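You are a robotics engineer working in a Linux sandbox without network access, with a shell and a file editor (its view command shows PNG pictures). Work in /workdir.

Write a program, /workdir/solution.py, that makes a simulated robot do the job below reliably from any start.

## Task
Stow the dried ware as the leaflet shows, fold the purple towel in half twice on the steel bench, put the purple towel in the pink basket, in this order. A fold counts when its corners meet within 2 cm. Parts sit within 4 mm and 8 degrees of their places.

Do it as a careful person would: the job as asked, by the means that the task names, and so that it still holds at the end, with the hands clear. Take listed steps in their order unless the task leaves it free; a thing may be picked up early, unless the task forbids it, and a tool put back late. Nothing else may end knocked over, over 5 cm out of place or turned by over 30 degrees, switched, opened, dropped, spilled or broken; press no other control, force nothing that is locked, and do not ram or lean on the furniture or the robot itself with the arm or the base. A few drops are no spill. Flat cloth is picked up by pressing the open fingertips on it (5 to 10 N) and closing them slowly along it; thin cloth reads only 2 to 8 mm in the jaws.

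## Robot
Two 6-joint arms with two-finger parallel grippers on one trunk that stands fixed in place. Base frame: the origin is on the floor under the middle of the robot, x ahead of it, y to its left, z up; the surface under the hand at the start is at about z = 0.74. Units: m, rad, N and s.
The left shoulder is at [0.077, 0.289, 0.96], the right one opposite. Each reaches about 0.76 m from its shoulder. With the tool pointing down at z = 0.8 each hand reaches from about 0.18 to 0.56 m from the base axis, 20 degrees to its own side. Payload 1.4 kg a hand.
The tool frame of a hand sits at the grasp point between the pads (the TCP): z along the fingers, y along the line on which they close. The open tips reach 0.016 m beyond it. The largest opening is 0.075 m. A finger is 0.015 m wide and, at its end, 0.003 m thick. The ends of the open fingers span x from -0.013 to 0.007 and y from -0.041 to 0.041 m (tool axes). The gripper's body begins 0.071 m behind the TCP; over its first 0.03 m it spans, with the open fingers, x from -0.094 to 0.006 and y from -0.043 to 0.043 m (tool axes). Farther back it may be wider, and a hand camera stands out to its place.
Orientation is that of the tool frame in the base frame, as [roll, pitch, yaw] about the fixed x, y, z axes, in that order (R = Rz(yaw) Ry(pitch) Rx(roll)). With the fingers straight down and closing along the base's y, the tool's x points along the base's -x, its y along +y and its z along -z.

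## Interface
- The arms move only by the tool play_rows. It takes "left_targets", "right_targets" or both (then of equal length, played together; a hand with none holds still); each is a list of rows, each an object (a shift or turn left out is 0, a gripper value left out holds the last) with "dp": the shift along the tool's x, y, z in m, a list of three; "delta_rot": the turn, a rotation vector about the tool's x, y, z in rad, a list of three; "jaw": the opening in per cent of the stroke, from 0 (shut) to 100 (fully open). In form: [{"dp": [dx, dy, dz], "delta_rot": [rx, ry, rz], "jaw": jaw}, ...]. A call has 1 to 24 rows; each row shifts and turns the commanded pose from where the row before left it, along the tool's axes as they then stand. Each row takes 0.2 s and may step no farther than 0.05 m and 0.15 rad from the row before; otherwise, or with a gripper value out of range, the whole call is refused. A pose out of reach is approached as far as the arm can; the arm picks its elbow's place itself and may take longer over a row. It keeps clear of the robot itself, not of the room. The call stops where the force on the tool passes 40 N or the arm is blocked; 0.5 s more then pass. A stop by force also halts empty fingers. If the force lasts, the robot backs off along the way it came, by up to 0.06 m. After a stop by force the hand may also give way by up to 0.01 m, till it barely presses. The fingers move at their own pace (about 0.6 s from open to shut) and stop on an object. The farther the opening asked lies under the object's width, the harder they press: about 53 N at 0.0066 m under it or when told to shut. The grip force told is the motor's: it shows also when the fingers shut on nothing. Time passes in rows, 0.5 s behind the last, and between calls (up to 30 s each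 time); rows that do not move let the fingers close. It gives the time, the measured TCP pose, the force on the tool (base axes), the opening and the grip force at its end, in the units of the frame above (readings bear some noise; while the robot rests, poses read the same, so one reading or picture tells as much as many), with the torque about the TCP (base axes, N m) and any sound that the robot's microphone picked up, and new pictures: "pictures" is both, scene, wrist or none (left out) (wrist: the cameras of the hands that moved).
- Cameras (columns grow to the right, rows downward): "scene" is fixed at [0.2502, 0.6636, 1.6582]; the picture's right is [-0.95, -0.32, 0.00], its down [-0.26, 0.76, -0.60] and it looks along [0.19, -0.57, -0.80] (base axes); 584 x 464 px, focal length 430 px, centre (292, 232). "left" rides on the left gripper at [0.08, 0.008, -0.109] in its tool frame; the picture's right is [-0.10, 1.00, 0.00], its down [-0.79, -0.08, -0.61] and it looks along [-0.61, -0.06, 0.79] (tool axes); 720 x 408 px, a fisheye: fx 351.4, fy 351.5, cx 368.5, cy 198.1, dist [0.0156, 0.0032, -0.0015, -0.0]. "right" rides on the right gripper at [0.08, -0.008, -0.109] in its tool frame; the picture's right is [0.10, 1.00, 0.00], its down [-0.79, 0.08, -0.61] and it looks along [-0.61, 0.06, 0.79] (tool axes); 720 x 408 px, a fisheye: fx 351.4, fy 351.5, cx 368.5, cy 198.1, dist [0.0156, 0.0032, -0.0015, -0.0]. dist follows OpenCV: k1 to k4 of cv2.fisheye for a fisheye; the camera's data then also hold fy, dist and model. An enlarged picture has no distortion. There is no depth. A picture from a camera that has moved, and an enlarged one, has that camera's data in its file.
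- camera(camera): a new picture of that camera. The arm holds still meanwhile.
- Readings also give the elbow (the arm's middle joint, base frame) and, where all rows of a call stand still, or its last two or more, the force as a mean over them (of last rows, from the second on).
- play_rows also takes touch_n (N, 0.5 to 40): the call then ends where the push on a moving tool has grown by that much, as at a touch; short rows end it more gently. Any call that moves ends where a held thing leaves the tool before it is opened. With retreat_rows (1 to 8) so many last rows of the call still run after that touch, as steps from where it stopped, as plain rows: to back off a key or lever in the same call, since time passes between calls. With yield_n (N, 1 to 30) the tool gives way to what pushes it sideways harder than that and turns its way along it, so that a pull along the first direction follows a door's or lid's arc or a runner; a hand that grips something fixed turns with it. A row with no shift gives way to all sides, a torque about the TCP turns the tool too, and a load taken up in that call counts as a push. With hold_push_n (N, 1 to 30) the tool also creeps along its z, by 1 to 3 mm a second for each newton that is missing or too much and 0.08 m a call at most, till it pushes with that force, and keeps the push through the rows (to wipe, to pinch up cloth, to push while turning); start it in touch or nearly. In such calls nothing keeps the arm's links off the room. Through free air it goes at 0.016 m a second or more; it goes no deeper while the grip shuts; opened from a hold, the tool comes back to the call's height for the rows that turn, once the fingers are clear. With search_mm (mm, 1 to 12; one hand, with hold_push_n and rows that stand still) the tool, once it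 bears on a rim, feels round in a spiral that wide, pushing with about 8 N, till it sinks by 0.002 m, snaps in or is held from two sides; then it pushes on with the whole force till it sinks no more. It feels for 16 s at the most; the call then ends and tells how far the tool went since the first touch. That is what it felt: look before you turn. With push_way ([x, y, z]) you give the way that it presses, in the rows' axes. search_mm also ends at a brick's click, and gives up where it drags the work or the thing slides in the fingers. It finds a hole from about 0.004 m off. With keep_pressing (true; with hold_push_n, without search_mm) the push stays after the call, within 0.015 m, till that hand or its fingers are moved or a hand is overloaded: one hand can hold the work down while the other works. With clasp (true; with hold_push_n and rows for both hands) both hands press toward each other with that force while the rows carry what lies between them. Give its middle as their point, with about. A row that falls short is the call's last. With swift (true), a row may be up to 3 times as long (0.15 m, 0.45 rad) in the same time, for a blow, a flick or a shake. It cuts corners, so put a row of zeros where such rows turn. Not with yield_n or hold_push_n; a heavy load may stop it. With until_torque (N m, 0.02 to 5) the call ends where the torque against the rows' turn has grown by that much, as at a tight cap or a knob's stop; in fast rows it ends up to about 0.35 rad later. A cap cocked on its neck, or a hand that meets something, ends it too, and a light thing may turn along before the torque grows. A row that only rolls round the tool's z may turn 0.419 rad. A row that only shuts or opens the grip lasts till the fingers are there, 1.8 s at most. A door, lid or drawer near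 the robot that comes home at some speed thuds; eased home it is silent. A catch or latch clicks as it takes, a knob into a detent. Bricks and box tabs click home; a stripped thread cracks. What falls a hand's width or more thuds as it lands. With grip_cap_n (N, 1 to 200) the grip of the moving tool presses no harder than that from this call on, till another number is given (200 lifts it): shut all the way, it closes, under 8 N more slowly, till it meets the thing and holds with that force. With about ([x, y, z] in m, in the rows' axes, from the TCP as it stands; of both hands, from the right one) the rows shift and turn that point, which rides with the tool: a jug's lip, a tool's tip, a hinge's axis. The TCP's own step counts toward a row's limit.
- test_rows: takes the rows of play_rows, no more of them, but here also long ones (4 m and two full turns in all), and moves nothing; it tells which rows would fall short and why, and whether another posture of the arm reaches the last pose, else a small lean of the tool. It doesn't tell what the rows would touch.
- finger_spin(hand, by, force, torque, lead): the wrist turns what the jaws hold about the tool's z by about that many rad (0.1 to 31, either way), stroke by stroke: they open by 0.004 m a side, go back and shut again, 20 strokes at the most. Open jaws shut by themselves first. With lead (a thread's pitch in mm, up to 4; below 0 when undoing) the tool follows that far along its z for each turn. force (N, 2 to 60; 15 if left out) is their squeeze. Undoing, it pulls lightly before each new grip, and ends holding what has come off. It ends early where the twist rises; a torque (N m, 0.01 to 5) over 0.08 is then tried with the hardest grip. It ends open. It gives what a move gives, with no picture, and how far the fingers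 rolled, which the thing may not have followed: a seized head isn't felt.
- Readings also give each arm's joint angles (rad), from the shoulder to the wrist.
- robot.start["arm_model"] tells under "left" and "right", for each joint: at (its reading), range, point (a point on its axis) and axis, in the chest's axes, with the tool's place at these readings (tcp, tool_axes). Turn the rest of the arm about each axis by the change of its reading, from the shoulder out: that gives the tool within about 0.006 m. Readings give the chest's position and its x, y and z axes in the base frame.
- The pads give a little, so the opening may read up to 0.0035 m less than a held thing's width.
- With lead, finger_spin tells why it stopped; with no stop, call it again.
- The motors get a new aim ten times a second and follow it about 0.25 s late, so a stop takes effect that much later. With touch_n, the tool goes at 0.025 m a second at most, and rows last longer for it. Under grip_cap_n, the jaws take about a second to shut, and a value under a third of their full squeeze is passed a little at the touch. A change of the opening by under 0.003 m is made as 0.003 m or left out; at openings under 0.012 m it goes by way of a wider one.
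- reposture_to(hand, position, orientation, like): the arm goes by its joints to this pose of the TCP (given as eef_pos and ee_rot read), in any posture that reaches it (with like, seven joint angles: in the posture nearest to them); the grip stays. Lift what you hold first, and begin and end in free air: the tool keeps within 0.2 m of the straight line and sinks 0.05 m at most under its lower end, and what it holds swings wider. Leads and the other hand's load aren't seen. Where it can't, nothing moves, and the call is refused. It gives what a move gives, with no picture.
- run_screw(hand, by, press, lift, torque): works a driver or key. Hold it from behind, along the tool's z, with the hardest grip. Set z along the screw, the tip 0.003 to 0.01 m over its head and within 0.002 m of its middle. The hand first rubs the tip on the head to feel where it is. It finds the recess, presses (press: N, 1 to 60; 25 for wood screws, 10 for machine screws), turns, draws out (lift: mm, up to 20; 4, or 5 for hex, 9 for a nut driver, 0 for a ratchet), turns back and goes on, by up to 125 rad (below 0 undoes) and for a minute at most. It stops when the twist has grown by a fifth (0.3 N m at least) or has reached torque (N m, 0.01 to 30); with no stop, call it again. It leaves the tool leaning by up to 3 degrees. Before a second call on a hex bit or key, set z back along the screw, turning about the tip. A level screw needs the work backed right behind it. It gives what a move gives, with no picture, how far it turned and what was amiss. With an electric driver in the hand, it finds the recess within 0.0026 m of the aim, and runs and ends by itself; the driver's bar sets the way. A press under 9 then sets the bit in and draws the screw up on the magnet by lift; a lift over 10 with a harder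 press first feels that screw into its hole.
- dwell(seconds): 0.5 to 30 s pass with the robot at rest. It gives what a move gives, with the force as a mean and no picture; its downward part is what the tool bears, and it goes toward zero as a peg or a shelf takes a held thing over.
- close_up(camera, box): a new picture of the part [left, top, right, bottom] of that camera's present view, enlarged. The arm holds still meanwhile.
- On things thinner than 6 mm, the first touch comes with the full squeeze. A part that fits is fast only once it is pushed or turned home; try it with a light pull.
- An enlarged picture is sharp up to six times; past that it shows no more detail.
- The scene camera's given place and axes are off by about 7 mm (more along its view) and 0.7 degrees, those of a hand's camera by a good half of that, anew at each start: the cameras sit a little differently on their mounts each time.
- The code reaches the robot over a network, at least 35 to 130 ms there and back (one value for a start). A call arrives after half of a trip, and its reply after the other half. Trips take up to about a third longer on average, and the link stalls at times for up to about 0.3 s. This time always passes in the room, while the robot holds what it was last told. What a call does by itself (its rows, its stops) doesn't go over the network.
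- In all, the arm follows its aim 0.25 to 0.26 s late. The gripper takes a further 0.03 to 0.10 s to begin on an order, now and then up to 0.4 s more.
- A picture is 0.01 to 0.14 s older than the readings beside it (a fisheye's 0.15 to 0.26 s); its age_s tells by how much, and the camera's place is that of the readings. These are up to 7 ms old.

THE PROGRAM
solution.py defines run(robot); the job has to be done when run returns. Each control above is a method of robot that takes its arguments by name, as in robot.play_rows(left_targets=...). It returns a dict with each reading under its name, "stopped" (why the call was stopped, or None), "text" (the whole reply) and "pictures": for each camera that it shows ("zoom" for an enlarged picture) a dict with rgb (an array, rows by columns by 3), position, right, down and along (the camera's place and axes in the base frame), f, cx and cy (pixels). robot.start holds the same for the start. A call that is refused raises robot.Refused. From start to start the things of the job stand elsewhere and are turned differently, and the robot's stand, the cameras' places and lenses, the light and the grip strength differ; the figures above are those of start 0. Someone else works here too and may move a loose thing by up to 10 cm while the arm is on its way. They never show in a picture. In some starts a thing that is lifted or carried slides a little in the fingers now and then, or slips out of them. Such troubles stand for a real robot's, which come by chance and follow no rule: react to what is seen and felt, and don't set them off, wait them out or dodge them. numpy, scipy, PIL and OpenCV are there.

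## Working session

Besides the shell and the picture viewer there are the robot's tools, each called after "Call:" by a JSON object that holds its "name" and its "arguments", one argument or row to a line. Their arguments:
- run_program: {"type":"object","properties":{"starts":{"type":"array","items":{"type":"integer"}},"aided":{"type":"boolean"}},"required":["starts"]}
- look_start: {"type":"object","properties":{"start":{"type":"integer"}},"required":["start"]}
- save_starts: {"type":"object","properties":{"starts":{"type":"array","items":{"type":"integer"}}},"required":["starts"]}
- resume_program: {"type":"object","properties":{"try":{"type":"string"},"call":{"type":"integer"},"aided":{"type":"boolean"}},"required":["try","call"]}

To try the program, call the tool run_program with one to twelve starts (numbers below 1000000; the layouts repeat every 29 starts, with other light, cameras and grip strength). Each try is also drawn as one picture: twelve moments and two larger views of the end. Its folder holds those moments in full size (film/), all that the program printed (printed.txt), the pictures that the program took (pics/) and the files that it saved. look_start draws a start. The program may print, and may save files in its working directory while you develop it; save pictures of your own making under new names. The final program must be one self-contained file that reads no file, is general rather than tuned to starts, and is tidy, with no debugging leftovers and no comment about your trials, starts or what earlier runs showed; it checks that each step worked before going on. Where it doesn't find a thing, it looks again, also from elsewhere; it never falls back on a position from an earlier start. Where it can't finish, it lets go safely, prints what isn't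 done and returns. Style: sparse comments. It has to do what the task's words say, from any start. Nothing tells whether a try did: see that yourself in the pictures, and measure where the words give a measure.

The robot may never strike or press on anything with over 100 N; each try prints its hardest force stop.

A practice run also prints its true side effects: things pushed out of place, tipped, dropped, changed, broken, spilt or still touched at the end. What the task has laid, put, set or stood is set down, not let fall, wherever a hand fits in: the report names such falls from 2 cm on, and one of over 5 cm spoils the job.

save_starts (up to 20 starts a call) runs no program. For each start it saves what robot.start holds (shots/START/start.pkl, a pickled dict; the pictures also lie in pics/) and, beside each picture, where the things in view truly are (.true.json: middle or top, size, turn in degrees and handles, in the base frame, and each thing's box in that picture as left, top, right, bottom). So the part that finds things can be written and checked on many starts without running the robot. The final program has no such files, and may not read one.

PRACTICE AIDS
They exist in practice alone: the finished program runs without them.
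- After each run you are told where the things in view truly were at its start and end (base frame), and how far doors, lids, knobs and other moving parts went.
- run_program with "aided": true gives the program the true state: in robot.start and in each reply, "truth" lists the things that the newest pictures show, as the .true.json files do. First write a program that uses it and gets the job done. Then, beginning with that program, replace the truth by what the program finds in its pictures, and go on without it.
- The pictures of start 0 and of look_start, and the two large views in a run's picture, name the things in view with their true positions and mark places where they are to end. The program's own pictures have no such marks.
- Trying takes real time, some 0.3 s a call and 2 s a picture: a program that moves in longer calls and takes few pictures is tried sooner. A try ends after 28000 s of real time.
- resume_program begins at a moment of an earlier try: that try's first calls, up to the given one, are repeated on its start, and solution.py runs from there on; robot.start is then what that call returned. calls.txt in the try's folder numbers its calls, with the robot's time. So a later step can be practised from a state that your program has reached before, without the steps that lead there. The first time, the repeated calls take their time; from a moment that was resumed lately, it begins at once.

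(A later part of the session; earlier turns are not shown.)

```bash
cd /workdir && wc -l src/*.py && cat src/e_ware.py
```

```text
   181 src/a_core.py
   201 src/b_arm.py
   448 src/c_sight.py
   248 src/d_room.py
   150 src/dev.py
   446 src/e_ware.py
   377 src/f_ladles.py
    75 src/g_shape.py
   518 src/g_towel.py
    36 src/h_main.py
    55 src/x0.py
  2735 total


# For a pinch on the rim: its radius and height, the slope of the wall, how deep the tips go, and the mass.
PINCH = {BOWL: (0.0595, 0.053, 22, 0.009, 0.2),
         SMALL_BASIN: (0.0745, 0.05, 42, 0.02, 0.1),
         LARGE_BASIN: (0.0885, 0.056, 42, 0.024, 0.15)}
ORDER = [LARGE_BASIN, SMALL_BASIN] + [BOWL] * BOWLS
SEATS = 0.008, 0.012, 0.016
# The ware nests as deep as the leaflet shows only if it is turned by whole facets.
BOWL_STEP, FACET = 0.01, 22.5
# Radius and height at which the fingers bear on the rim, from inside and from outside.
RIMS = {BOWL: ((0.0547, 0.052), (0.06, 0.052)),
        SMALL_BASIN: ((0.0645, 0.0475), (0.0785, 0.049)),
        LARGE_BASIN: ((0.0803, 0.053), (0.0915, 0.0546))}
# How far a vessel, and a ladle, may have moved in the fingers: from the usual to a bad slide.
SLIPS = (((0.0015, 0.0012, 0.0015, 0.04, 0.04, 0.02), (0.003, 0.0015, 0.004, 0.12, 0.15, 0.03), (0.005, 0.002, 0.006, 0.12, 0.4, 0.05)),
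         ((0.002, 0.0006, 0.0007, 0.03, 0.04, 0.01), (0.006, 0.001, 0.002, 0.08, 0.15, 0.03), (0.012, 0.001, 0.003, 0.15, 0.4, 0.05)))
AJAR, FORK, SHORT = 0.032, 0.056, 0.014
TRIES = 5


def upright(axis):
    """The least turn that makes an axis vertical."""
    return turn(unit(np.cross(axis, UP)) * np.arccos(np.clip(axis[2], -1, 1)))


def limited(v, most):
    return v * min(1, most / (np.linalg.norm(v) + 1e-12))


def pinch_azimuths(kind):
    """A bowl is pinched in the middle of a facet, where it does not turn in the fingers."""
    return np.arange(FACET / 2, 360, FACET) if kind is BOWL else np.arange(0.0, 360, 10)


def pinch_pose(thing, azimuth, side, lean):
    """The hand's pose for a pinch on the rim of a vessel."""
    radius, height, slope, depth, _ = PINCH[thing.kind]
    square = tool(azimuth + 180, slope, 90 * side)
    R = square @ about((0, 1, 0), lean)
    p = radius * heading(azimuth) + height * UP + depth * square[:, 2] - TIP * R[:, 2] + 0.003 * R[:, 0]
    tipped = upright(thing.R[:, 2]).T if thing.tilt > 2 else np.eye(3)
    return thing.p + tipped @ p, tipped @ R


class Job:
    """What the steps share: the robot, the room and ways through it."""

    def __init__(self, room):
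        self.room, self.body = room, room.body

    def other(self, arm):
        return self.body.left if arm is self.body.right else self.body.right

    def nearest_arm(self, p):
        return min(self.body.arms, key=lambda arm: dist(arm.foot, p))

    def travel(self, arm, p, R, over=0.9, **options):
        """Goes up, across and down to a pose."""
        start, R0 = arm.goal()
        path = [(at(start, over), R0)] if start[2] < over - 0.01 and dist(start, p) > 0.03 else []
        if p[2] < over - 0.01 and dist(start, p) > 0.03:
            path.append((at(p, over), R))
        self.body.move({arm: [*path, (p, R)]}, **options)

    def park(self, arm, **options):
        if dist(arm.p, (0.26, 0.33 * arm.sign)) > 0.02:
            self.travel(arm, vec(0.26, 0.33 * arm.sign, 0.97), tool(), 0.95, **options)

    def withdraw(self, arm):
        """Lets go where the hand is, and backs out along the fingers."""
        arm.burden, arm.aim = 0, arm.read_pose()
        with suppress(Again):
            self.body.grip([arm], min(arm.gap + 0.012, OPEN))
        for way in (-0.04 * arm.R[:, 2], 0.04 * UP):
            with suppress(Again):
                self.body.shift(arm, way, step=0.012)

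    def in_hand(self, arm, view, held):
        """The held thing (kind, place and axes in the hand), measured anew."""
        (p, R), (kind, offset, axes) = view.hand, held
        fits = []
        for spread, first in zip(SLIPS[kind is LADLE], (2500, 12000, 30000)):
            thing = Thing(kind, p + R @ offset, R @ axes, vec(*spread), (p + 0.01 * R[:, 2], R))
            fits.append((view.polish(thing, first=first) - 0.01 * len(fits), thing))
            if fits[-1][0] > CLEAR[kind] + 0.1 * (kind is LADLE):
                break
        clear, thing = max(fits, key=lambda f: f[0])
        log('   in hand', ytru(self.room.robot.last, thing), np.round([f[0] for f in fits], 2), (thing.x[:3] * 1e3).round(1), np.degrees(thing.x[3:]).round(1), 'tilt %.1f' % thing.tilt, arm.gap)
        if arm.gap < 0.0012 or clear < 0.6 * CLEAR[kind]:
            raise Again("it is not in the hand")
        return kind, R.T @ (thing.p - p), R.T @ thing.R

    def carried(self, arm, held):
        p, R = arm.pose
        return Thing(held[0], p + R @ held[1], R @ held[2])

    def view_of(self, arm, target, aside=0, distance=0.27):
        """Takes the hand's camera to a place from which it sees a target."""
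        self.park(self.other(arm))
        for tilt in range(10, 71, 10):
            p, R = self.room.vantage(arm, target, tool(arm.azimuth(target) + aside, tilt), distance)
            if self.ease(arm, p, R, OPEN) < 1:
                self.travel(arm, p, R, 0.93, jaw=OPEN, rest=3)
                return self.room.look(arm)
        return None

    def ease(self, arm, p, R, gap, skip=(), back=0.0, spare=0.06):
        """How well a pose suits: 0 is best, above 1 it cannot be taken."""
        reach = min(arm.spare(p, R), arm.spare(p + back * UP, R))
        if reach < spare:
            return 9.0
        fingers, body = hand_points(p, R, gap)
        room = min(self.room.clearance(fingers, skip), self.room.clearance(body) - 0.004)
        inner = dist(p - 0.2 * R[:, 2], arm.foot)
        if room < 0.002 or inner < 0.13:
            return 9.0
        trunk = np.maximum(body[:, 0] - 0.15, np.abs(body[:, 1]) - 0.24).min()
        return np.dot((0.35, 0.4, 0.2, 0.9), np.maximum(0, 1 - vec(reach / 0.3, room / 0.015, inner / 0.2, trunk / 0.03)))


class Stacking(Job):
    """Nests the basins and bowls on the stand's ring."""

    def __init__(self, room):
        super().__init__(room)
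        self.stack, self.upset, self.failed, self.pinch = [], [], [], None
        self.last_seen, self.dropped = room.stand.p, False

    def offset(self, thing):
        return at(thing.point(0, 0, 0.04) - self.room.stand.p, 0)

    def seat(self):
        """Where the foot of the next vessel belongs."""
        axis, level = self.room.stand.p, len(self.stack)
        if level < 3:
            return at(axis, BENCH + SEATS[level])
        off, usual = limited(self.offset(self.stack[-1]), 0.008), BENCH + SEATS[2] + BOWL_STEP * (level - 3)
        z = usual + 0.7 * np.clip(self.stack[-1].p[2] - usual, -0.004, 0.006)
        return at(axis + off - limited(off, 0.0015), z + BOWL_STEP)

    def hover(self):
        return max([BENCH + 0.04] + [t.p[2] + t.kind.height for t in self.stack]) + 0.012

    def plan(self, arm, thing, seat):
        """The pinch that suits both the vessel's place and its seat; None if there is none."""
        seated, azimuths, plans = Thing(thing.kind, seat), pinch_azimuths(thing.kind), []
        near = azimuths[np.abs(wrap(azimuths - arm.azimuth(seat))) > 88]
        for side in (1, -1):
            for lean in (0, -12, -24, -36, -45):
                there = min(self.ease(arm, *pinch_pose(seated, a, side, lean), 0.02, self.stack, self.hover() - seat[2], 0.1)
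                            for a in near)
                if there < 1:
                    failed = [a for p, (a, s, _) in self.failed if s == side and dist(p, thing.p) < 0.03]
                    here, azimuth = min((self.ease(arm, *pinch_pose(thing, a, side, lean), AJAR, [thing], 0.07)
                                         + sum(abs(wrap(a - b)) < 35 for b in failed), a) for a in azimuths)
                    plans.append((here + there + abs(lean) / 100, azimuth, side, lean))
        return min(plans)[1:] if plans and min(plans)[0] < 5 else None

    def spare_places(self, kind, near):
        """Free flat places for a vessel between the robot and the stand, the nearest first."""
        room, places = self.room, []
        for x in np.arange(0.27, room.stand.p[0] - 0.04, 0.02):
            for y in np.arange(-0.5, 0.3, 0.02) + room.stand.p[1]:
                z = room.ground(vec(x, y, 0), kind.discs[-1][0])
                if z and all(dist((x, y), t.p) > t.kind.radius + kind.radius + 0.02 for t in room.things if t.kind.discs):
                    places.append(vec(x, y, z))
        return sorted(places, key=lambda p: dist(p, near))

    def route(self, thing):
        """The arm that takes a vessel, and where to: its seat or, if that is too far, within the other arm's reach."""
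        arm, seat = self.nearest_arm(thing.p), self.seat()
        for hand in (arm, self.other(arm)):
            if self.plan(hand, thing, seat):
                return hand, seat, True
        for place in self.spare_places(thing.kind, self.other(arm).foot)[:120:4]:
            if self.plan(arm, thing, place) and self.plan(self.other(arm), Thing(thing.kind, place), seat):
                return arm, place, False
        raise GiveUp(f"a {thing.kind.name} is out of reach")

    def relocate(self, view, thing):
        """Replaces a listed vessel by what this picture shows of it."""
        self.room.forget(thing)
        self.last_seen = thing.p
        seen = self.room.locate(view, thing.kind, thing.p)
        if seen is None:
            raise Again("it is not where it was")
        self.room.things.append(seen)
        log('   moved %.1f tilt %.1f' % (1e3 * dist(seen.p, thing.p), seen.tilt))
        return seen

    def pick(self, arm, thing, seat):
        body, room = self.body, self.room
        for _ in range(4):
            pinch = self.plan(arm, thing, seat)
            log('plan', thing.kind.name, arm.side, pinch, body.reply['time_s'])
            if pinch is None:
                raise Again("there is no pinch for it")
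            self.pinch = thing.p, pinch
            p, R = pinch_pose(thing, *pinch)
            self.travel(arm, p - 0.035 * R[:, 2] + 0.025 * UP, R, 0.88, jaw=AJAR, rest=3)
            before, thing = thing, self.relocate(room.look(arm), thing)
            if dist(before.p, thing.p) < 0.012:
                break
        p, R = pinch_pose(thing, *pinch)
        body.go(arm, p - 0.02 * R[:, 2], R, step=0.02, rest=3)
        before, thing = thing, self.relocate(room.snap(arm), thing)
        if dist(before.p, thing.p) > 0.006:
            raise Again("it was moved")
        p, R = pinch_pose(thing, *pinch)
        body.trim(arm, p - 0.02 * R[:, 2], R, 0.002, 1)
        body.shift(arm, 0.02 * R[:, 2], step=0.008, rest=1)
        body.trim(arm, p, R, 0.001, 2)
        log('   miss', (R.T @ (arm.p - p) * 1e3).round(1))
        p, R = arm.pose
        room.forget(thing)
        body.grip([arm], 0.012, 2)
        body.grip([arm], 0)
        arm.burden = PINCH[thing.kind][4]
        body.shift(arm, 0.015 * UP, step=0.008, rest=3)
        return self.in_hand(arm, room.snap(arm), (thing.kind, R.T @ (thing.p - p), R.T @ thing.R))

    def level(self, held, centre, R):
        """The hand's pose that holds the vessel upright at a place."""
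        R = upright(R @ held[2][:, 2]) @ R
        return centre - R @ held[1], R

    def holding(self, arm, held, centre, spin=0.0):
        """The same, with the vessel turned by whole facets."""
        R = self.level(held, centre, arm.R)[1]
        yaw = bearing(R @ held[2][:, 0])
        return self.level(held, centre, about(UP, FACET * round((yaw + spin) / FACET) - yaw) @ R)

    def best_spin(self, arm, held, seat, high):
        for spare in (0.02, -0.04, -0.1):
            cost, spin = min((self.ease(arm, *self.holding(arm, held, seat, s), 0.02, self.stack, high - seat[2], spare)
                              + abs(s) / 2000, s) for s in np.arange(-180, 180, FACET))
            if cost < 5:
                return spin
        raise Again("it sits badly in the hand")

    def carry(self, arm, held, seat, high):
        """Brings a vessel almost over its seat: an arm that is stretched out sags and strays."""
        low, way = BENCH + 0.072, heading(arm.azimuth(seat))
        first = self.level(held, at(self.carried(arm, held).p, low), arm.R)
        p, R = self.holding(arm, held, at(seat, high), self.best_spin(arm, held, seat, high))
        before, over = ((p - SHORT * way + (0.02 * UP - back * way) * (high > low), R) for back in (0.085, 0.02))
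        middle = arm.midway(first, before)
        middle = self.level(held, at(middle[0] + middle[1] @ held[1], high + 0.02), middle[1])
        self.body.move({arm: [first, middle, before, over, (p - SHORT * way, R)]}, step=0.03, angle=0.1, rest=3)
        return self.in_hand(arm, self.room.look(arm, [self.carried(arm, held)]), held)

    def set_down(self, arm, held, seat, nested):
        """Lets a vessel go just above its seat, where the outer finger is still clear of the rim below."""
        body, room, kind = self.body, self.room, held[0]
        away = unit(at(seat - arm.p, 0))
        tight = nested and kind is SMALL_BASIN
        seat = seat + (0.002 * UP + 0.0055 * away if tight else 0.003 * UP if nested and kind is BOWL else 0.0015 * UP)
        p, R = self.holding(arm, held, seat + 0.007 * UP)
        short = SHORT * heading(arm.azimuth(seat))
        body.trim(arm, at(p - short, arm.p[2]), R, 0.002, 1)
        down = arm.goal()[0] + short + (p[2] - arm.p[2]) * UP
        body.move({arm: [(down + 0.02 * UP, None), (down, None)]}, step=0.012, rest=1)
        body.trim(arm, p, R, 0.001, 2)
        held = self.in_hand(arm, room.snap(arm), held)
        body.trim(arm, *self.holding(arm, held, seat), 0.001, 3)
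        log('   near ', ((self.carried(arm, held).p - at(room.stand.p, BENCH)) * 1e3).round(1), arm.force, tru(body.reply))
        body.shift(arm, -0.002 * away, jaw=arm.gap + (0.0055 if tight else 0.012), rest=1)
        log('   open ', ((self.carried(arm, held).p - at(room.stand.p, BENCH)) * 1e3).round(1), arm.force, tru(body.reply))
        arm.burden = 0
        if tight:
            body.grip([arm], arm.gap + 0.012, 4, 0.0062 * arm.R[:, 1] * np.sign(arm.R[:, 1] @ away))
        body.shift(arm, -(PINCH[kind][3] + 0.012) * arm.R[:, 2] - 0.005 * away * tight, step=0.006)
        log('   back ', 'away', away[:2].round(2), arm.force, tru(body.reply))
        body.shift(arm, 0.035 * UP - 0.005 * arm.R[:, 2], jaw=AJAR, rest=3)

    def measure(self, arm, kind, around, view=None, others=()):
        """The vessel that lies at a place in the stack, or None."""
        thing = Thing(kind, around, spread=vec(0.004, 0.004, 0.002, 0.03, 0.03, 1e-5) if kind is BOWL else STANDING)
        view = view or self.room.look(arm, [thing])
        clear = view.polish(thing, others)
        log('   measure', kind.name[0], '%.2f' % clear, (self.offset(thing)[:2] * 1e3).round(1), 'z %.1f tilt %.1f' % ((thing.p[2] - BENCH) * 1e3, thing.tilt), tru(self.body.robot.last, 3), ''.join(t.kind.name[0] for t in view.marks))
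        thing.landmark = False
        return thing if clear > 0.8 * CLEAR[kind] else None

    def look_at_ring(self, arm, tilt=24, roll=90):
        ring = self.room.stand.p
        self.park(self.other(arm))
        p = at(ring - 0.085 * heading(arm.azimuth(ring)), max(0.87, self.hover() + 0.045))
        self.travel(arm, *arm.leaned(p, tool(arm.azimuth(ring), tilt, roll), 0.1), jaw=AJAR, rest=3)
        return self.room.look(arm)

    def exposed(self):
        """The vessels of the stack that can still be seen and moved, from the top down."""
        return self.stack[::-1][:2 if len(self.stack) == 2 else 1]

    def remeasure(self, arm):
        for hand in (arm, self.other(arm)):
            view, seen = self.look_at_ring(hand), []
            for thing in self.exposed():
                seen.append(self.measure(hand, thing.kind, thing.p, view, [t for t in seen if t]))
                if seen[-1]:
                    self.stack[self.stack.index(thing)] = self.room.things[self.room.things.index(thing)] = seen[-1]
            if seen[0]:
                return
        raise Again("the top of the stack is not seen")

    def nudge_pose(self, centre, kind, azimuth, tilt, pull):
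        """The pose in which both open fingers just touch a vessel's near rim, from inside or outside."""
        radius, height = RIMS[kind][not pull]
        x, y, z = (0.0064, 0.0041, 0.002) if pull else (-0.008, 0, 0.013)
        R = tool(azimuth, tilt)
        return centre + height * UP - np.sqrt(radius ** 2 - (FORK / 2 + y) ** 2) * heading(azimuth) - R @ vec(x, 0, z), R

    def centre(self, tried):
        """Moves the stack's top to the middle: the two fingers, like a fork, pull or push a near rim."""
        body, exposed, ways = self.body, self.exposed(), []
        nudges = [(exposed[0], self.offset(exposed[0]), True)]
        if len(self.stack) != 3:
            nudges.append((exposed[-1], np.mean([self.offset(t) for t in exposed], axis=0), False))
        for (thing, off, pull), arm, aside in product(nudges, body.arms, range(-45, 46, 15)):
            goal = at(self.room.stand.p + self.offset(thing) - off, thing.p[2])
            azimuth = arm.azimuth(goal) + aside
            poses = [self.nudge_pose(goal, thing.kind, azimuth, tilt, pull) for tilt in range(28, 46, 3)]
            spare = [arm.spare(p + 0.012 * heading(azimuth) + 0.02 * UP, R) for p, R in poses]
            pose = next((pose for least in (0.16, 0.08) for pose, room in zip(poses, spare) if room > least), None)
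            back = heading(azimuth) * (1 if pull else -1)
            score = unit(off) @ back - abs(aside) / 400 + 0.1 * (dist(arm.p, goal) < 0.25)
            if pose and score > 0.4 and off @ back > 0.0012 and self.ease(arm, *pose, FORK, self.stack) < 1:
                ways.append((score + 0.1 * pull - 0.3 * sum(t[:2] == (arm, pull) for t in tried), arm, pull, pose, back, off))
        if not ways:
            return False
        _, arm, pull, (p, R), back, off = max(ways, key=lambda w: w[0])
        # Where the same nudge has just fallen short, it goes farther by as much.
        extra = min(tried[-1][2] + 0.8 * off @ back, 0.007) if tried and tried[-1][:2] == (arm, pull) else 0.0
        tried.append((arm, pull, extra))
        log('   nudge', arm.side, back.round(2), 'x%.1f' % (extra * 1e3), np.degrees(np.arccos(-R[2, 2])).round())
        self.park(self.other(arm))
        start, p = p + off + 0.004 * back, p - extra * back
        self.travel(arm, start + 0.025 * UP, R, max(0.9, self.hover() + 0.03), jaw=FORK, rest=3)
        self.room.look(arm)
        body.go(arm, start, R, step=0.01, rest=1)
        body.trim(arm, start, R, 0.001, 2)
        body.shift(arm, p - start, step=0.002, rest=1)
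        body.trim(arm, p, R, 0.0007, 2)
        log('   nudged', ((arm.p - p) * 1e3).round(1), arm.force, tru(body.reply))
        body.move({arm: [(p + 0.006 * back + 0.003 * UP, R), (p + 0.008 * back + 0.03 * UP, R)]}, step=0.008)
        self.remeasure(arm)
        return True

    def learn_ring(self):
        """Looks at the empty ring from the postures in which the hands will work there."""
        left, right = self.body.arms
        for arm, tilt, roll in ((left, 24, -90), (left, 24, 90), (right, 24, -90), (right, 42, 90)):
            self.look_at_ring(arm, tilt, roll)
        self.room.fixed = len(self.room.views)
        self.room.stand.accepted(vec(1000, 1000, 1, 1, 1, 1))

    def add(self, thing):
        self.stack.append(thing)
        self.room.things.append(thing)

    def seek(self, kind):
        """Looks for a vessel that is not where it should be: on the stack, where it was last, then everywhere."""
        room, seat = self.room, self.seat()
        if dist(self.last_seen, seat) < 0.15:
            arm = self.nearest_arm(seat)
            seen = self.measure(arm, kind, seat, self.look_at_ring(arm))
            if seen and seen.p[2] > seat[2] - 0.005 and seen.tilt < 12:
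                return self.add(seen)
        sweep = [vec(x, y + room.stand.p[1], BENCH) for x in (0.3, 0.52) for y in (-0.55, -0.3, -0.05, 0.2)]
        sweep.sort(key=lambda p: dist(p, self.last_seen))
        for place, aside in [(self.last_seen, 0), (self.last_seen, 40), *[(p, 0) for p in sweep]]:
            view = self.view_of(self.nearest_arm(place), at(place, BENCH + 0.04), aside)
            if view and (seen := room.locate(view, kind, at(place, BENCH), 0.25)):
                log('   found', seen.p, seen.tilt)
                self.upset += [seen.p] * self.dropped
                self.dropped = False
                return room.things.append(seen)
        raise GiveUp(f"a {kind.name} was not found")

    def loose(self, kind):
        return [t for t in self.room.all_of(kind) if t not in self.stack]

    def put_back(self, arm):
        """After a mishap: lowers what may still be in the fingers till it stands, and lets go."""
        if arm.burden:
            self.last_seen, self.dropped = at(arm.p, BENCH), True
        if arm.burden and arm.gap > 0.0012:
            with suppress(Again):
                self.body.shift(arm, (BENCH + 0.045 - arm.p[2]) * UP, step=0.005, touch_n=8)
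        self.withdraw(arm)

    def take_one(self, kind):
        """One attempt to bring a vessel of this kind to the stack, or nearer to it."""
        room = self.room
        if len(self.loose(kind)) < ORDER[len(self.stack):].count(kind):
            return self.seek(kind)
        thing = min(self.loose(kind), key=lambda t: dist(t.p, room.stand.p) + any(dist(t.p, p) < 0.03 for p in self.upset))
        arm, seat, nested = self.route(thing)
        self.park(self.other(arm))
        try:
            held = self.pick(arm, thing, seat)
            held = self.carry(arm, held, seat, self.hover() if nested else BENCH + 0.072)
            self.set_down(arm, held, seat, nested)
        except Again as trouble:
            self.failed += [self.pinch] * isinstance(trouble, OutOfReach)
            self.put_back(arm)
            raise
        self.last_seen = seat
        if nested:
            seen = self.measure(arm, kind, seat)
            if seen and seen.p[2] > seat[2] - 0.005:
                self.add(seen)
        elif seen := room.locate(room.look(arm), kind, seat):
            room.things.append(seen)

    def is_true(self, within):
        return all(np.linalg.norm(self.offset(thing)) < within for thing in self.exposed())

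    def true_up(self):
        """Checks the vessel that was set last, by a second look where in doubt, and nudges it to its place."""
        within = 0.002 if len(self.stack) < 5 else 0.003
        if len(self.stack) in (2, len(ORDER)) or not self.is_true(within):
            self.remeasure(min(self.body.arms, key=lambda arm: dist(arm.p, self.room.stand.p)))
        tried = []
        for nudges in range(5):
            if self.is_true(within + 0.0003 * nudges) or not self.centre(tried):
                return

    def run(self):
        self.learn_ring()
        for level, kind in enumerate(ORDER):
            for _ in range(3 * TRIES):
                try:
                    if len(self.stack) > level:
                        self.true_up()
                        break
                    self.take_one(kind)
                except Again as why:
                    log('   AGAIN', why)
                    for arm in self.body.arms:
                        if arm.p[2] < 0.87:
                            self.withdraw(arm)
            if len(self.stack) == level:
                raise GiveUp(f"a {kind.name} could not be stacked")
```

```bash
cd /workdir && ls runs/090_start182 runs/090_start199; cat t3.sh; for s in 182 189 199; do f=$(ls runs/090_start$s/*.txt | grep -v -E "calls|printed" | head -1); echo "== $s $f"; grep -n -B6 -A3 "STOP" $f | cut -c1-250; done
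```

```text
runs/090_start182:
calls.txt
film
film.png
log.txt
pics
printed.txt
room2.ck
room3.ck
shots.pkl
solution.py
tape.pkl

runs/090_start199:
calls.txt
film
film.png
log.txt
pics
printed.txt
room2.ck
room3.ck
shots.pkl
solution.py
tape.pkl
#!/bin/bash
n=${1:-$(ls runs | tail -1 | cut -c1-3)}
for d in runs/${n}_*; do echo "== ${d:5}"; grep -E "${2:-DONE|END|AGAIN|STOP|CYC (bef|aft)|FINAL|^wall}" $d/log.txt | grep -v "held thing\|as much as was" | sed -e 's/^ *//' -e 's/GAPS //' -e 's/REL //' -e 's/CYC //' | cut -c1-${3:-190}; done; date
== 182 runs/090_start182/log.txt
28-   open  [ 6.9  3.4 17.1] [1.6 2.3 3.8] L(-2 1 11|4,2) S(6 1 19|4,2)
29-   back  away [0.99 0.15] [3.4 4.1 0. ] L(-1 0 8|0,0) S(0 -4 12|0,2)
30-   measure s 0.27 [ 1.  -2.3] z 11.8 tilt 0.4 L(-1 -1 8|0,0) S(0 -4 12|0,2) bt
31-   measure s 0.31 [-0.  -2.9] z 11.7 tilt 1.0 L(-1 -1 8|0,0) S(0 -4 12|0,2) bs
32-   measure l 0.29 [-0.3 -0.1] z 8.4 tilt 0.4 L(-1 -1 8|0,0) S(0 -4 12|0,2) bs
33-   nudge right [-0.21 -0.98 -0.  ] x0.0 37.0
34:   STOP play_rows stopped in row 13 (right hand): the arm was blocked (forearm on something outside); the commanded pose is now the measured one
35-   AGAIN stopped in row 13 (right hand): the arm was blocked (forearm on something outside); the commanded pose is now the measured one
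36-   measure s 0.31 [-0.2 -2.3] z 11.6 tilt 1.0 L(-1 -1 8|0,0) S(0 -4 12|0,2) bs
37-   measure l 0.30 [-0.5  0.8] z 8.1 tilt 0.4 L(-1 -1 8|0,0) S(0 -4 12|0,2) bs
== 189 runs/090_start189/log.txt
12-   near  [0.7 0.2 9.9] [-1.2  0.4  1.3] L(1 2 9|1,2)
13-   open  [ 0.7  0.5 10.8] [-0.7 -0.3  0. ] L(1 2 8|1,2)
14-   back  away [0.95 0.31] [2.6 2.1 0. ] L(1 2 8|1,2)
15-   measure l 0.31 [-0.2  2.6] z 9.7 tilt 1.0 L(1 2 8|1,2) bs
16-   measure l 0.35 [0.4 2.4] z 9.8 tilt 1.0 L(1 2 8|1,2) bs
17-   nudge right [0.21 0.98 0.  ] x0.0 43.0
18:   STOP play_rows stopped in row 3 (right hand): the arm was blocked (forearm on something outside); the commanded pose is now the measured one
19-   AGAIN stopped in row 3 (right hand): the arm was blocked (forearm on something outside); the commanded pose is now the measured one
20-   measure l 0.34 [-0.1  2.1] z 11.2 tilt 1.0 L(1 2 8|1,2) b
21-   nudge right [0.21 0.98 0.  ] x0.0 43.0
22:   STOP play_rows stopped in row 14 (right hand): the arm was blocked (forearm on something outside); the commanded pose is now the measured one
23-   AGAIN stopped in row 14 (right hand): the arm was blocked (forearm on something outside); the commanded pose is now the measured one
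24-   measure l 0.34 [0.7 1.8] z 11.2 tilt 0.3 L(1 2 8|1,2) bs
25-plan small basin right (np.float64(70.0), 1, 0) 119.7
== 199 runs/090_start199/log.txt
12-   near  [0.3 0.  9.4] [-1.8 -2.   0.3] L(1 1 9|1,0)
13-   open  [-1.   0.1  8.3] [2.3 1.3 0.8] L(1 1 8|0,0)
14-   back  away [0.95 0.33] [ 3.4  2.3 -1.3] L(1 1 8|0,0)
15-   measure l 0.26 [0.4 2.1] z 9.1 tilt 0.6 L(1 1 8|0,0) b
16-   measure l 0.29 [0.4 2.2] z 9.0 tilt 0.3 L(1 1 8|0,0) bs
17-   nudge right [0.31 0.95 0.  ] x0.0 43.0
18:   STOP play_rows stopped in row 6 (right hand): the arm was blocked (forearm on something outside); the commanded pose is now the measured one
19-   AGAIN stopped in row 6 (right hand): the arm was blocked (forearm on something outside); the commanded pose is now the measured one
20-   measure l 0.30 [0.2 1.7] z 8.7 tilt 0.6 L(1 1 8|0,0) bs
21-plan small basin right (np.float64(70.0), 1, 0) 110.0
```

```bash
cd /workdir && cat src/b_arm.py src/d_room.py
```

```text
class Arm:
    """One arm. All poses given to it and read from it are true ones, by its calibration."""

    # Joint offsets, shift and lean of the foot, shift and turn of the camera on its mount, sag per N m.
    MEAN = np.radians(np.r_[0, -0.4, np.zeros(8), -0.7, np.zeros(6), 0.075, 0.14, 0.45])
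    SPREAD = np.r_[[0.01, 0.017, 0.017, 0.05, 0.04, 0.06], [0.015] * 3, [0.005] * 2, [0.004] * 3, [0.005] * 3,
                   np.radians([0.03, 0.06, 0.2])]
    GIVE = sorted(product(range(0, 50, 2), range(-15, 16, 5)), key=lambda give: give[0] + 2.1 * abs(give[1]))

    def __init__(self, robot, side):
        self.robot, self.side = robot, side
        self.chain = Chain(side, robot.start)
        self.sign = self.chain.sign
        self.foot = self.chain.origin + Chain.AXIS_AT[0]
        self.x, self.mean, self.spread = self.MEAN.copy(), self.MEAN, self.SPREAD
        self.slack = np.zeros(6)
        self.burden = 0.0
        self.reply = robot.start
        self.aim = self.read_pose()
        cam = Camera(robot.start["pictures"][side])
        self.mount = self.aim[1].T @ (cam.p - self.aim[0]), self.aim[1].T @ cam.R

    def read_pose(self):
        return (np.array(self.reply[self.side + "_eef_pos"], float),
                Rotation.from_euler("xyz", self.reply[self.side + "_ee_rot"]).as_matrix())

    @property
    def q(self):
        return np.delete(np.array(self.reply[self.side + "_joint angles"], float), 2)

    @property
    def gap(self):
        return self.reply[self.side + "_finger_gap"]

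    @property
    def pose(self):
        return self.true_pose(self.q)

    @property
    def p(self):
        return self.pose[0]

    @property
    def R(self):
        return self.pose[1]

    def bent(self, load, slack):
        return self.x[:6] + np.r_[0, self.x[17:20], 0, 0] * load + slack

    def lean(self):
        return turn(np.r_[self.x[9:11], 0])

    def placed(self, p, R):
        """From the chain's frame to the room."""
        lean = self.lean()
        return self.foot + self.x[6:9] + (p - self.foot) @ lean.T, lean @ R

    def true_pose(self, q):
        return self.placed(*self.chain.pose(q + self.bent(self.chain.load(q, self.burden), self.slack)))

    def camera_in_hand(self):
        return self.mount[0] + self.x[11:14], turn(self.x[14:17]) @ self.mount[1]

    def solve(self, p, R):
        """Motor angles for a true pose, and the room (rad) left to the limits."""
        lean = self.lean()
        q, stretch = self.chain.solve(self.foot + (p - self.foot - self.x[6:9]) @ lean, lean.T @ R)
        q = q - self.bent(self.chain.load(q, self.burden), self.slack)
        return q, min((q - self.chain.range[:, 0]).min(), (self.chain.range[:, 1] - q).min(), stretch)

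    def spare(self, p, R):
        return self.solve(p, R)[1]

    def goal(self):
        """The true pose that the present command stands for."""
        return self.true_pose(self.chain.solve(*self.aim)[0])

    def azimuth(self, p):
        return bearing(np.asarray(p, float)[:2] - self.foot[:2])

    def leaned(self, p, R, spare=0.03):
        """The pose, leaned outward and rolled no more than its reach needs."""
        axis = np.cross(heading(self.azimuth(p)), UP)
        for lean, roll in self.GIVE:
            axes = about(axis, lean) @ R @ about(UP, roll)
            if self.spare(p, axes) > spare:
                return p, axes
        raise OutOfReach(f"the {self.side} hand cannot reach {np.round(p, 3)}")

    def midway(self, a, b):
        """The pose halfway between two, turned the way round that the wrist can go."""
        return (a[0] + b[0]) / 2, self.true_pose((self.solve(*a)[0] + self.solve(*b)[0]) / 2)[1]

    def row_to(self, aim, jaw=None):
        (p0, R0), (p1, R1) = self.aim, aim
        self.aim = aim
        row = {"dp": (R0.T @ (p1 - p0)).tolist(), "delta_rot": turn_of(R0.T @ R1).tolist()}
        if jaw is not None:
            row["jaw"] = float(np.clip(jaw / OPEN * 100, 0, 100))
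        return row


def steps_between(a, b, step, angle):
    return max(1, int(np.ceil(max(np.linalg.norm(b[0] - a[0]) / step,
                                  np.linalg.norm(turn_of(a[1].T @ b[1])) / angle) - 1e-6)))


def blend(a, b, t):
    return a[0] + (b[0] - a[0]) * t, a[1] @ turn(turn_of(a[1].T @ b[1]) * t)


class Robot:
    """Both arms; plays paths of true poses."""

    def __init__(self, robot):
        self.robot = robot
        self.left, self.right = self.arms = Arm(robot, "left"), Arm(robot, "right")
        self.reply = robot.start

    def take(self, reply):
        self.reply = self.left.reply = self.right.reply = reply
        return reply

    def play(self, rows, **options):
        """rows: {arm: list}. Tells whether it ended at a touch that was asked for; other stops raise Again."""
        count = len(next(iter(rows.values())))
        size = int(np.ceil(count / np.ceil(count / 24)))
        for i in range(0, count, size):
            try:
                reply = self.take(self.robot.play_rows(
                    **{arm.side + "_targets": r[i:i + size] for arm, r in rows.items()}, **options))
                stopped = reply["stopped"] or ("out of reach" if "hand out of reach" in reply["text"] else None)
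            except self.robot.Refused as why:
                stopped = f"refused: {why}"
            if stopped:
                for arm in rows:
                    arm.aim = arm.read_pose()
                if "as much as was asked" in stopped:
                    return True
                raise (OutOfReach if "reach" in stopped else Again)(stopped)
        for arm in rows:
            if "hold_push_n" in options or np.linalg.norm(arm.read_pose()[0] - arm.aim[0]) > 0.02:
                arm.aim = arm.read_pose()
        return False

    def aims(self, paths, step, angle):
        """Commands along paths {arm: [(p, R), ...]} of equal length; R None keeps the axes."""
        now, aims = {arm: arm.goal() for arm in paths}, []
        for legs in zip(*paths.values()):
            to = {arm: (np.asarray(p, float), now[arm][1] if R is None else R) for arm, (p, R) in zip(paths, legs)}
            stages = [to]
            if any(np.linalg.norm(turn_of(now[arm][1].T @ to[arm][1])) > 1.6 for arm in paths):
                stages = [{arm: arm.midway(now[arm], to[arm]) for arm in paths}, to]
            for to in stages:
                n = max(steps_between(now[arm], to[arm], step, angle) for arm in paths)
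                aims += [{arm: arm.chain.pose(arm.solve(*arm.leaned(*blend(now[arm], to[arm], (i + 1) / n)))[0])
                          for arm in paths} for i in range(n)]
                now = to
        return aims

    def move(self, paths, step=0.035, angle=0.12, jaw=None, rest=0, **options):
        rows = {arm: [] for arm in paths}
        for aims in self.aims(paths, step, angle):
            n = max(steps_between(arm.aim, aim, 0.049, 0.147) for arm, aim in aims.items())
            for arm, aim in aims.items():
                rows[arm] += [arm.row_to(blend(arm.aim, aim, 1 / (n - i)), jaw) for i in range(n)]
        for arm in paths:
            rows[arm] += [{}] * rest
        return self.play(rows, **options)

    def go(self, arm, p, R=None, **options):
        return self.move({arm: [(p, R)]}, **options)

    def shift(self, arm, by, **options):
        return self.go(arm, arm.goal()[0] + by, **options)

    def trim(self, arm, p, R, within=0.001, tries=3):
        """Corrects the command till the soft joints have brought the hand to a pose."""
        for _ in range(tries):
            (at_p, at_R), (aim_p, aim_R) = arm.pose, arm.goal()
            if np.linalg.norm(p - at_p) < within and np.linalg.norm(turn_of(R @ at_R.T)) < 0.02:
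                break
            self.go(arm, aim_p + p - at_p, R @ at_R.T @ aim_R, step=0.01, rest=1)

    def grip(self, arms, gap, rows=1, by=0 * UP, **options):
        """Brings the jaws to a gap, in so many even rows, while the hands shift by a little."""
        return self.play({arm: [arm.row_to((arm.aim[0] + arm.aim[1] @ arm.R.T @ by / rows, arm.aim[1]), g)
                                for g in np.linspace(arm.gap, gap, rows + 1)[1:]] for arm in arms}, **options)

    def anchor(self, arms):
        """Pressing shifts the robot's own command by an unknown amount; in free air, this sets it anew."""
        for arm in arms:
            with suppress(self.robot.Refused):
                self.take(self.robot.reposture_to(
                    hand=arm.side, position=arm.aim[0].tolist(), like=self.reply[arm.side + "_joint angles"],
                    orientation=Rotation.from_matrix(arm.aim[1]).as_euler("xyz").tolist()))

    def dwell(self, seconds=0.5):
        return self.take(self.robot.dwell(seconds=seconds))


WARE = {BOWL: BOWLS, LARGE_BASIN: 1, SMALL_BASIN: 1}
SURE = {BOWL: 0.62, SMALL_BASIN: 0.42, LARGE_BASIN: 0.42}
CLEAR = {BOWL: 0.47, SMALL_BASIN: 0.21, LARGE_BASIN: 0.21, LADLE: 0.25}
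STANDING, ASKEW = vec(0.004, 0.004, 0.001, 0.015, 0.015, 1e-5), vec(0.004, 0.004, 0.005, 0.08, 0.08, 1e-5)


def hand_points(p, R, gap):
    """Points on a hand's outside: those of the fingers, and those of its body and camera."""
    finger = np.array([[0, 3, 16], [6, 7, -12], [-22, 5, -12], [8, 17, -40], [-38, 12, -40], [8, 24, -68], [-50, 22, -68]]) * 1e-3
    body = [(x, y, z) for x in (0.006, -0.045, -0.094) for y in (-0.05, 0, 0.05) for z in (-0.07, -0.11)]
    body += [(x, y, z) for x in (0.05, 0.098) for y in (-0.024, 0.024) for z in (-0.095, -0.135)]
    body += [(x, y, z) for x in (-0.005, -0.085) for y in (-0.04, 0.04) for z in (-0.17, -0.24)]
    fingers = np.concatenate([(finger + vec(0, gap / 2, 0)) * (1, s, 1) for s in (1, -1)])
    return p + fingers @ R.T, p + np.array(body) @ R.T


class Room:
    """What the cameras have shown: things that stand still serve as landmarks for the arms' calibration."""

    def __init__(self, body):
        self.body, self.robot = body, body.robot
        self.views, self.things = [], []
        self.fixed, self.stand, self.left_bound = 0, None, np.inf
        self.cloth = np.zeros((0, 2))

    def all_of(self, kind):
        return [t for t in self.things if t.kind is kind]

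    def snap(self, arm):
        return View(self.robot.camera(camera=arm.side)["pictures"][arm.side], arm)

    def mark(self, view, reach, others=()):
        others = [*self.things, *others]
        for thing in self.things:
            view.marks.pop(thing, None)
            if thing.landmark and np.linalg.norm(thing.p - view.p) < 0.8:
                marks, count = view.trace(thing, reach, others)
                close = (np.abs(view.misfit(thing, marks)[0]) < 0.5 * reach).sum()
                if close >= max(8, 0.45 * count):
                    view.marks[thing] = marks

    def take_in(self, view, doubt=0.02, others=()):
        """Adds a picture: finds where it was taken from, and improves the calibration by it."""
        view.align([t for t in self.things if t.landmark and np.linalg.norm(t.p - view.p) < 0.8], [*self.things, *others], doubt)
        self.mark(view, 3, others)
        for old in self.views[:-6] if self.fixed else ():
            old.shed()
        self.views = self.views[:self.fixed] + self.views[self.fixed:][-30:] + [view]
        adjust(self.views, (30, 10, 3, 1) if doubt > 0.03 else (6, 2))
        self.mark(view, 2, others)
        adjust(self.views, (1,))
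        view.arm.slack = view.x
        return view

    def look(self, arm, others=()):
        return self.take_in(self.snap(arm), others=others)

    def locate(self, view, kind, around, span=0.14):
        """A vessel that is not on the list, at or near a place, as this picture shows it; or None."""
        seen = Thing(kind, around, spread=STANDING)
        if view.polish(seen, self.things) > CLEAR[kind] and seen.tilt < 3.5 and self.free(seen.p, 0.09):
            return seen.accepted()
        for _, guess in view.spot(kind, at(around, BENCH + 0.01), span, LOOSE, self.things, heights=(0.01, 0.01), most=5):
            seen = Thing(kind, guess.p, guess.R, ASKEW)
            if self.free(seen.p, 0.09) and view.polish(seen, self.things) > CLEAR[kind]:
                return seen.accepted()
        return None

    def ground(self, p, radius):
        """The height of the flat support under a disc; None if the disc lies over an edge or the towel."""
        if len(self.cloth) and np.linalg.norm(self.cloth - p[:2], axis=1).min() < radius + 0.015:
            return None
        plates = [(t, vec(0, 0, 0), vec(0.17, 0.16), TRAY_FLOOR) for t in self.all_of(TRAY)]
        for thing, middle, half, z in [*plates, (self.stand, vec(0, -0.1245, 0), vec(0.098, 0.2225), BENCH + 0.005)]:
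            beyond = (np.abs((p - thing.p) @ thing.R - middle)[:2] - half).max()
            if beyond < radius + 0.004:
                return z if beyond < -radius - 0.012 else None
        return BENCH

    def clearance(self, points, skip=()):
        """About how far the nearest of these points stays from the bench and what stands on it."""
        gaps = [points[:, 2] - BENCH - 0.008, np.maximum(points[:, 0] - 0.11, np.abs(points[:, 1]) - 0.24),
                self.left_bound - points[:, 1]]
        for thing in self.things:
            if thing.kind.radius and thing not in skip:
                gaps.append(np.maximum(np.linalg.norm((points - thing.p)[:, :2], axis=1) - thing.kind.radius,
                                       points[:, 2] - thing.p[2] - thing.kind.height))
        local = (points - self.stand.p) @ self.stand.R
        for a, b in (*POSTS, RAIL, *PEGS):
            t = ((local - a) @ (b - a) / ((b - a) @ (b - a))).clip(0, 1)
            gaps.append(np.linalg.norm(local - a - t[:, None] * (b - a), axis=1) - 0.015)
        return np.min(gaps)

    def find_fingers(self, view):
        """The fingers' outline tells how the camera sits on its mount."""
        arm, fingers = view.arm, Thing(FINGERS, np.zeros(3))
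        fingers.outline = finger_outline(view.gap)
        if not any(v.arm is arm for v in self.views):
            trials = grid(*[(0.0135, 0.0015)] * 3)
            arm.x[11:14] -= trials[view.votes(fingers, trials, 2).argmax(), :3] @ view.hand[1]
            view.update()
        view.marks[fingers] = view.trace(fingers, 3)[0]
        view.mask()

    def explore(self, view):
        """Takes in a picture of an arm that is not calibrated yet, and the bowls that it shows."""
        count = sum(v.arm is view.arm and len(v.marks) > 1 for v in self.views)
        self.find_fingers(view)
        if count:
            self.take_in(view, (0.08, 0.06, 0.045)[min(count, 3) - 1])
        else:
            self.views.append(view)
        if len(self.all_of(BOWL)) < BOWLS or not count:
            spotted = view.spot(BOWL, at(view.p + 0.25 * view.R[:, 2], TRAY_FLOOR), 0.35, LOOSE, self.things,
                                step=0.008, heights=(0.02, 0.02))
            bowls = [Thing(BOWL, t.p, t.R, ASKEW) for share, t in spotted if share > 0.7 and np.linalg.norm(t.p - view.p) < 0.5]
            clear = [view.polish(bowl, self.things) for bowl in bowls]
            for bowl, score in zip(bowls, clear):
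                # A basin's bright floor looks much like a bowl, but its edge is less clear.
                if score > max(CLEAR[BOWL], 0.87 * max(clear)) and self.free(bowl.p, 0.11):
                    marks = view.trace(bowl, 2, self.things)[0]
                    self.things.append(Thing(BOWL, at(bowl.p, TRAY_FLOOR)))
                    view.marks[self.things[-1]] = marks
            adjust(self.views, (30, 10, 3, 1))
        view.maps = {}

    def free(self, places, room):
        out = np.ones(np.shape(places)[:-1], bool)
        for thing in self.things:
            if thing.kind.discs:
                out &= np.linalg.norm((places - thing.p)[..., :2], axis=-1) > room
        return out

    def vote(self, views, kind, around, span, step=0.006, turns=None, R=None, room=0.0):
        """The best place for a thing by several pictures, fitted to them; with its agreement."""
        thing = Thing(kind, at(around, kind.foot), R, ROUND if turns is None else ON_BENCH)
        trials = grid((span[0], step), (span[1], step), None, None, None, turns)
        trials = trials[self.free(thing.p + trials[:, :3], room)]
        places, score = thing.p + trials[:, :3], np.zeros(len(trials))
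        for view in views:
            near = np.linalg.norm(places - view.p, axis=1) < 0.6
            near &= view.sees(view.project(places), -1000 * np.abs(kind.outline[:, :2]).max())
            if near.any():
                score[near] += np.maximum(view.votes(thing, trials[near], 4, 32) - 0.25, 0)
        best = 0.0, np.zeros(6)
        for _ in range(3):
            thing.x = thing.mean = trials[score.argmax()]
            score[np.linalg.norm(trials[:, :2] - thing.x[:2], axis=1) < 2.5 * step] = 0
            best = max(best, (self.refit(views, thing), thing.x), key=lambda f: f[0])
        share, thing.x = best
        thing.mean = thing.x * (1, 1, 0, 0, 0, 1)
        return thing, share

    def refit(self, views, thing, reaches=(10, 6, 3, 2)):
        """Fits one thing to several pictures; gives the share of its visible outline that agrees."""
        views = [v for v in views if np.linalg.norm(thing.p - v.p) < 0.6]
        for reach in reaches:
            traced = [(v, v.trace(thing, reach, self.things)[0]) for v in views]
            for _ in range(2):
                sums = [v.normal_equations(thing, marks, 0.6 * reach) for v, marks in traced]
                A, b = sum(s[0] for s in sums) + np.zeros((6, 6)), sum(s[1] for s in sums) + np.zeros(6)
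                T = thing.twists * thing.spread
                thing.x = thing.x - thing.spread * np.linalg.solve(
                    T.T @ A @ T + np.eye(6), T.T @ b + (thing.x - thing.mean) / thing.spread)
        return self.agreement(views, thing)

    def agreement(self, views, thing):
        shares = np.array([v.agreement(thing, self.things) for v in views if np.linalg.norm(thing.p - v.p) < 0.6] + [(0, 0.1)])
        return shares[:, 0] @ shares[:, 1] / max(shares[:, 1].sum(), 0.6)

    def forget(self, thing):
        self.things.remove(thing)
        for view in self.views:
            view.marks.pop(thing, None)

    def take_stock(self):
        """Drops what was wrongly taken for a bowl, and seeks missing ware in the pictures so far."""
        for bowl in self.all_of(BOWL):
            if self.agreement(self.views, bowl) < 0.45:
                self.forget(bowl)
        for kind, count in WARE.items():
            while len(self.all_of(kind)) < count and self.seek(kind, (0.4, -0.1), (0.26, 0.66), SURE[kind], room=0.115):
                pass
        return all(len(self.all_of(kind)) >= count for kind, count in WARE.items())

    def settle(self):
        for reach in (3, 2):
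            for view in self.views:
                self.mark(view, reach)
            adjust(self.views, (reach / 2,) * 2)

    def vantage(self, arm, target, R, distance=0.3, above=20):
        """A hand's pose from which its camera sees the target just over the fingertips."""
        ray = vec(-np.sin(np.radians(38 - above)), 0, np.cos(np.radians(38 - above)))
        return target - R @ (arm.mount[0] + distance * ray), R

    def seek(self, kind, around, span, least, views=None, **search):
        """Adds a thing if the pictures so far show it clearly."""
        thing, share = self.vote(views or self.views, kind, around, span, **search)
        if share < least:
            return None
        self.things.append(thing)
        self.settle()
        return thing

    def ware_middles(self):
        """For each arm that has ware on its side: the middle of that ware."""
        places = {arm: [t.p for t in self.things if t.kind.discs and t.p[1] * arm.sign > 0] for arm in self.body.arms}
        return {arm: at(np.mean(p, axis=0), BENCH + 0.04) for arm, p in places.items() if p}

    def tour(self, poses):
        self.body.move({arm: [pose] for arm, pose in poses.items()}, rest=3, jaw=OPEN)
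        for arm in poses:
            self.explore(self.snap(arm))

    def survey(self, swing=0):
        """Finds the ware, the trays and the stand, and calibrates both arms on them; swing varies the views."""
        arms, middles = self.body.arms, {}
        for arm in arms:
            arm.x, arm.slack = arm.mean.copy(), np.zeros(6)
        for places in (((0.25, 0.24), (0.22, -0.46)), ((0.3, 0.33), (0.2, -0.58)), ((0.3, 0.15), (0.3, -0.35))):
            if len(middles) < 2:
                self.tour({arm: (at(p, 0.98), tool(0, 0, swing)) for arm, p in zip(arms, places) if arm not in middles})
                middles = self.ware_middles()
        if len(middles) < 2:
            raise Again("no bowls were found")
        for tilt, roll, distance in ((22, -75, 0.29), (8, 35, 0.33), (20, -20, 0.3)):
            self.tour({arm: self.vantage(arm, p, tool(arm.azimuth(p), tilt, roll * arm.sign + swing), distance)
                       for arm, p in middles.items()})
            self.take_stock()
            middles.update(self.ware_middles())
        for arm, p in middles.items():
            self.seek(TRAY, p, (0.12, 0.12), 0.6, [v for v in self.views if v.arm is arm], step=0.008, turns=(0.2, 0.05))
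        middle = np.mean([p[1] for p in middles.values()])
        self.tour({arm: (vec(0.37, middle + 0.17 * arm.sign, 0.96), tool(-20 * arm.sign, 15, swing)) for arm in arms})
        ring, share = self.vote(self.views[-4:], RING, (0.6, middle), (0.15, 0.3), room=0.12)
        if share > 0.5:
            self.stand = self.seek(STAND, ring.p, (0.003, 0.003), 0.3, step=0.003, turns=(0.3, 0.01))
        rich = min(sum(v.arm is arm and len(v.marks) > 3 for v in self.views) for arm in arms)
        if self.stand is None or len(self.all_of(BOWL)) < BOWLS - 1 or rich < 3:
            raise Again("the stand and the ware were not found")
        self.fixed = len(self.views)
        self.left_bound = max(t.p[1] for t in self.all_of(BOWL)) + 0.095
        cloth = np.concatenate([v.on_level(np.argwhere(purple(v.rgb)[::4, ::4])[:, ::-1] * 4, BENCH + 0.01)[:, :2]
                                for v in self.views[-2:]])
        self.cloth = cloth[np.linalg.norm(cloth - np.median(cloth, axis=0), axis=1) < 0.22] if len(cloth) else cloth
```

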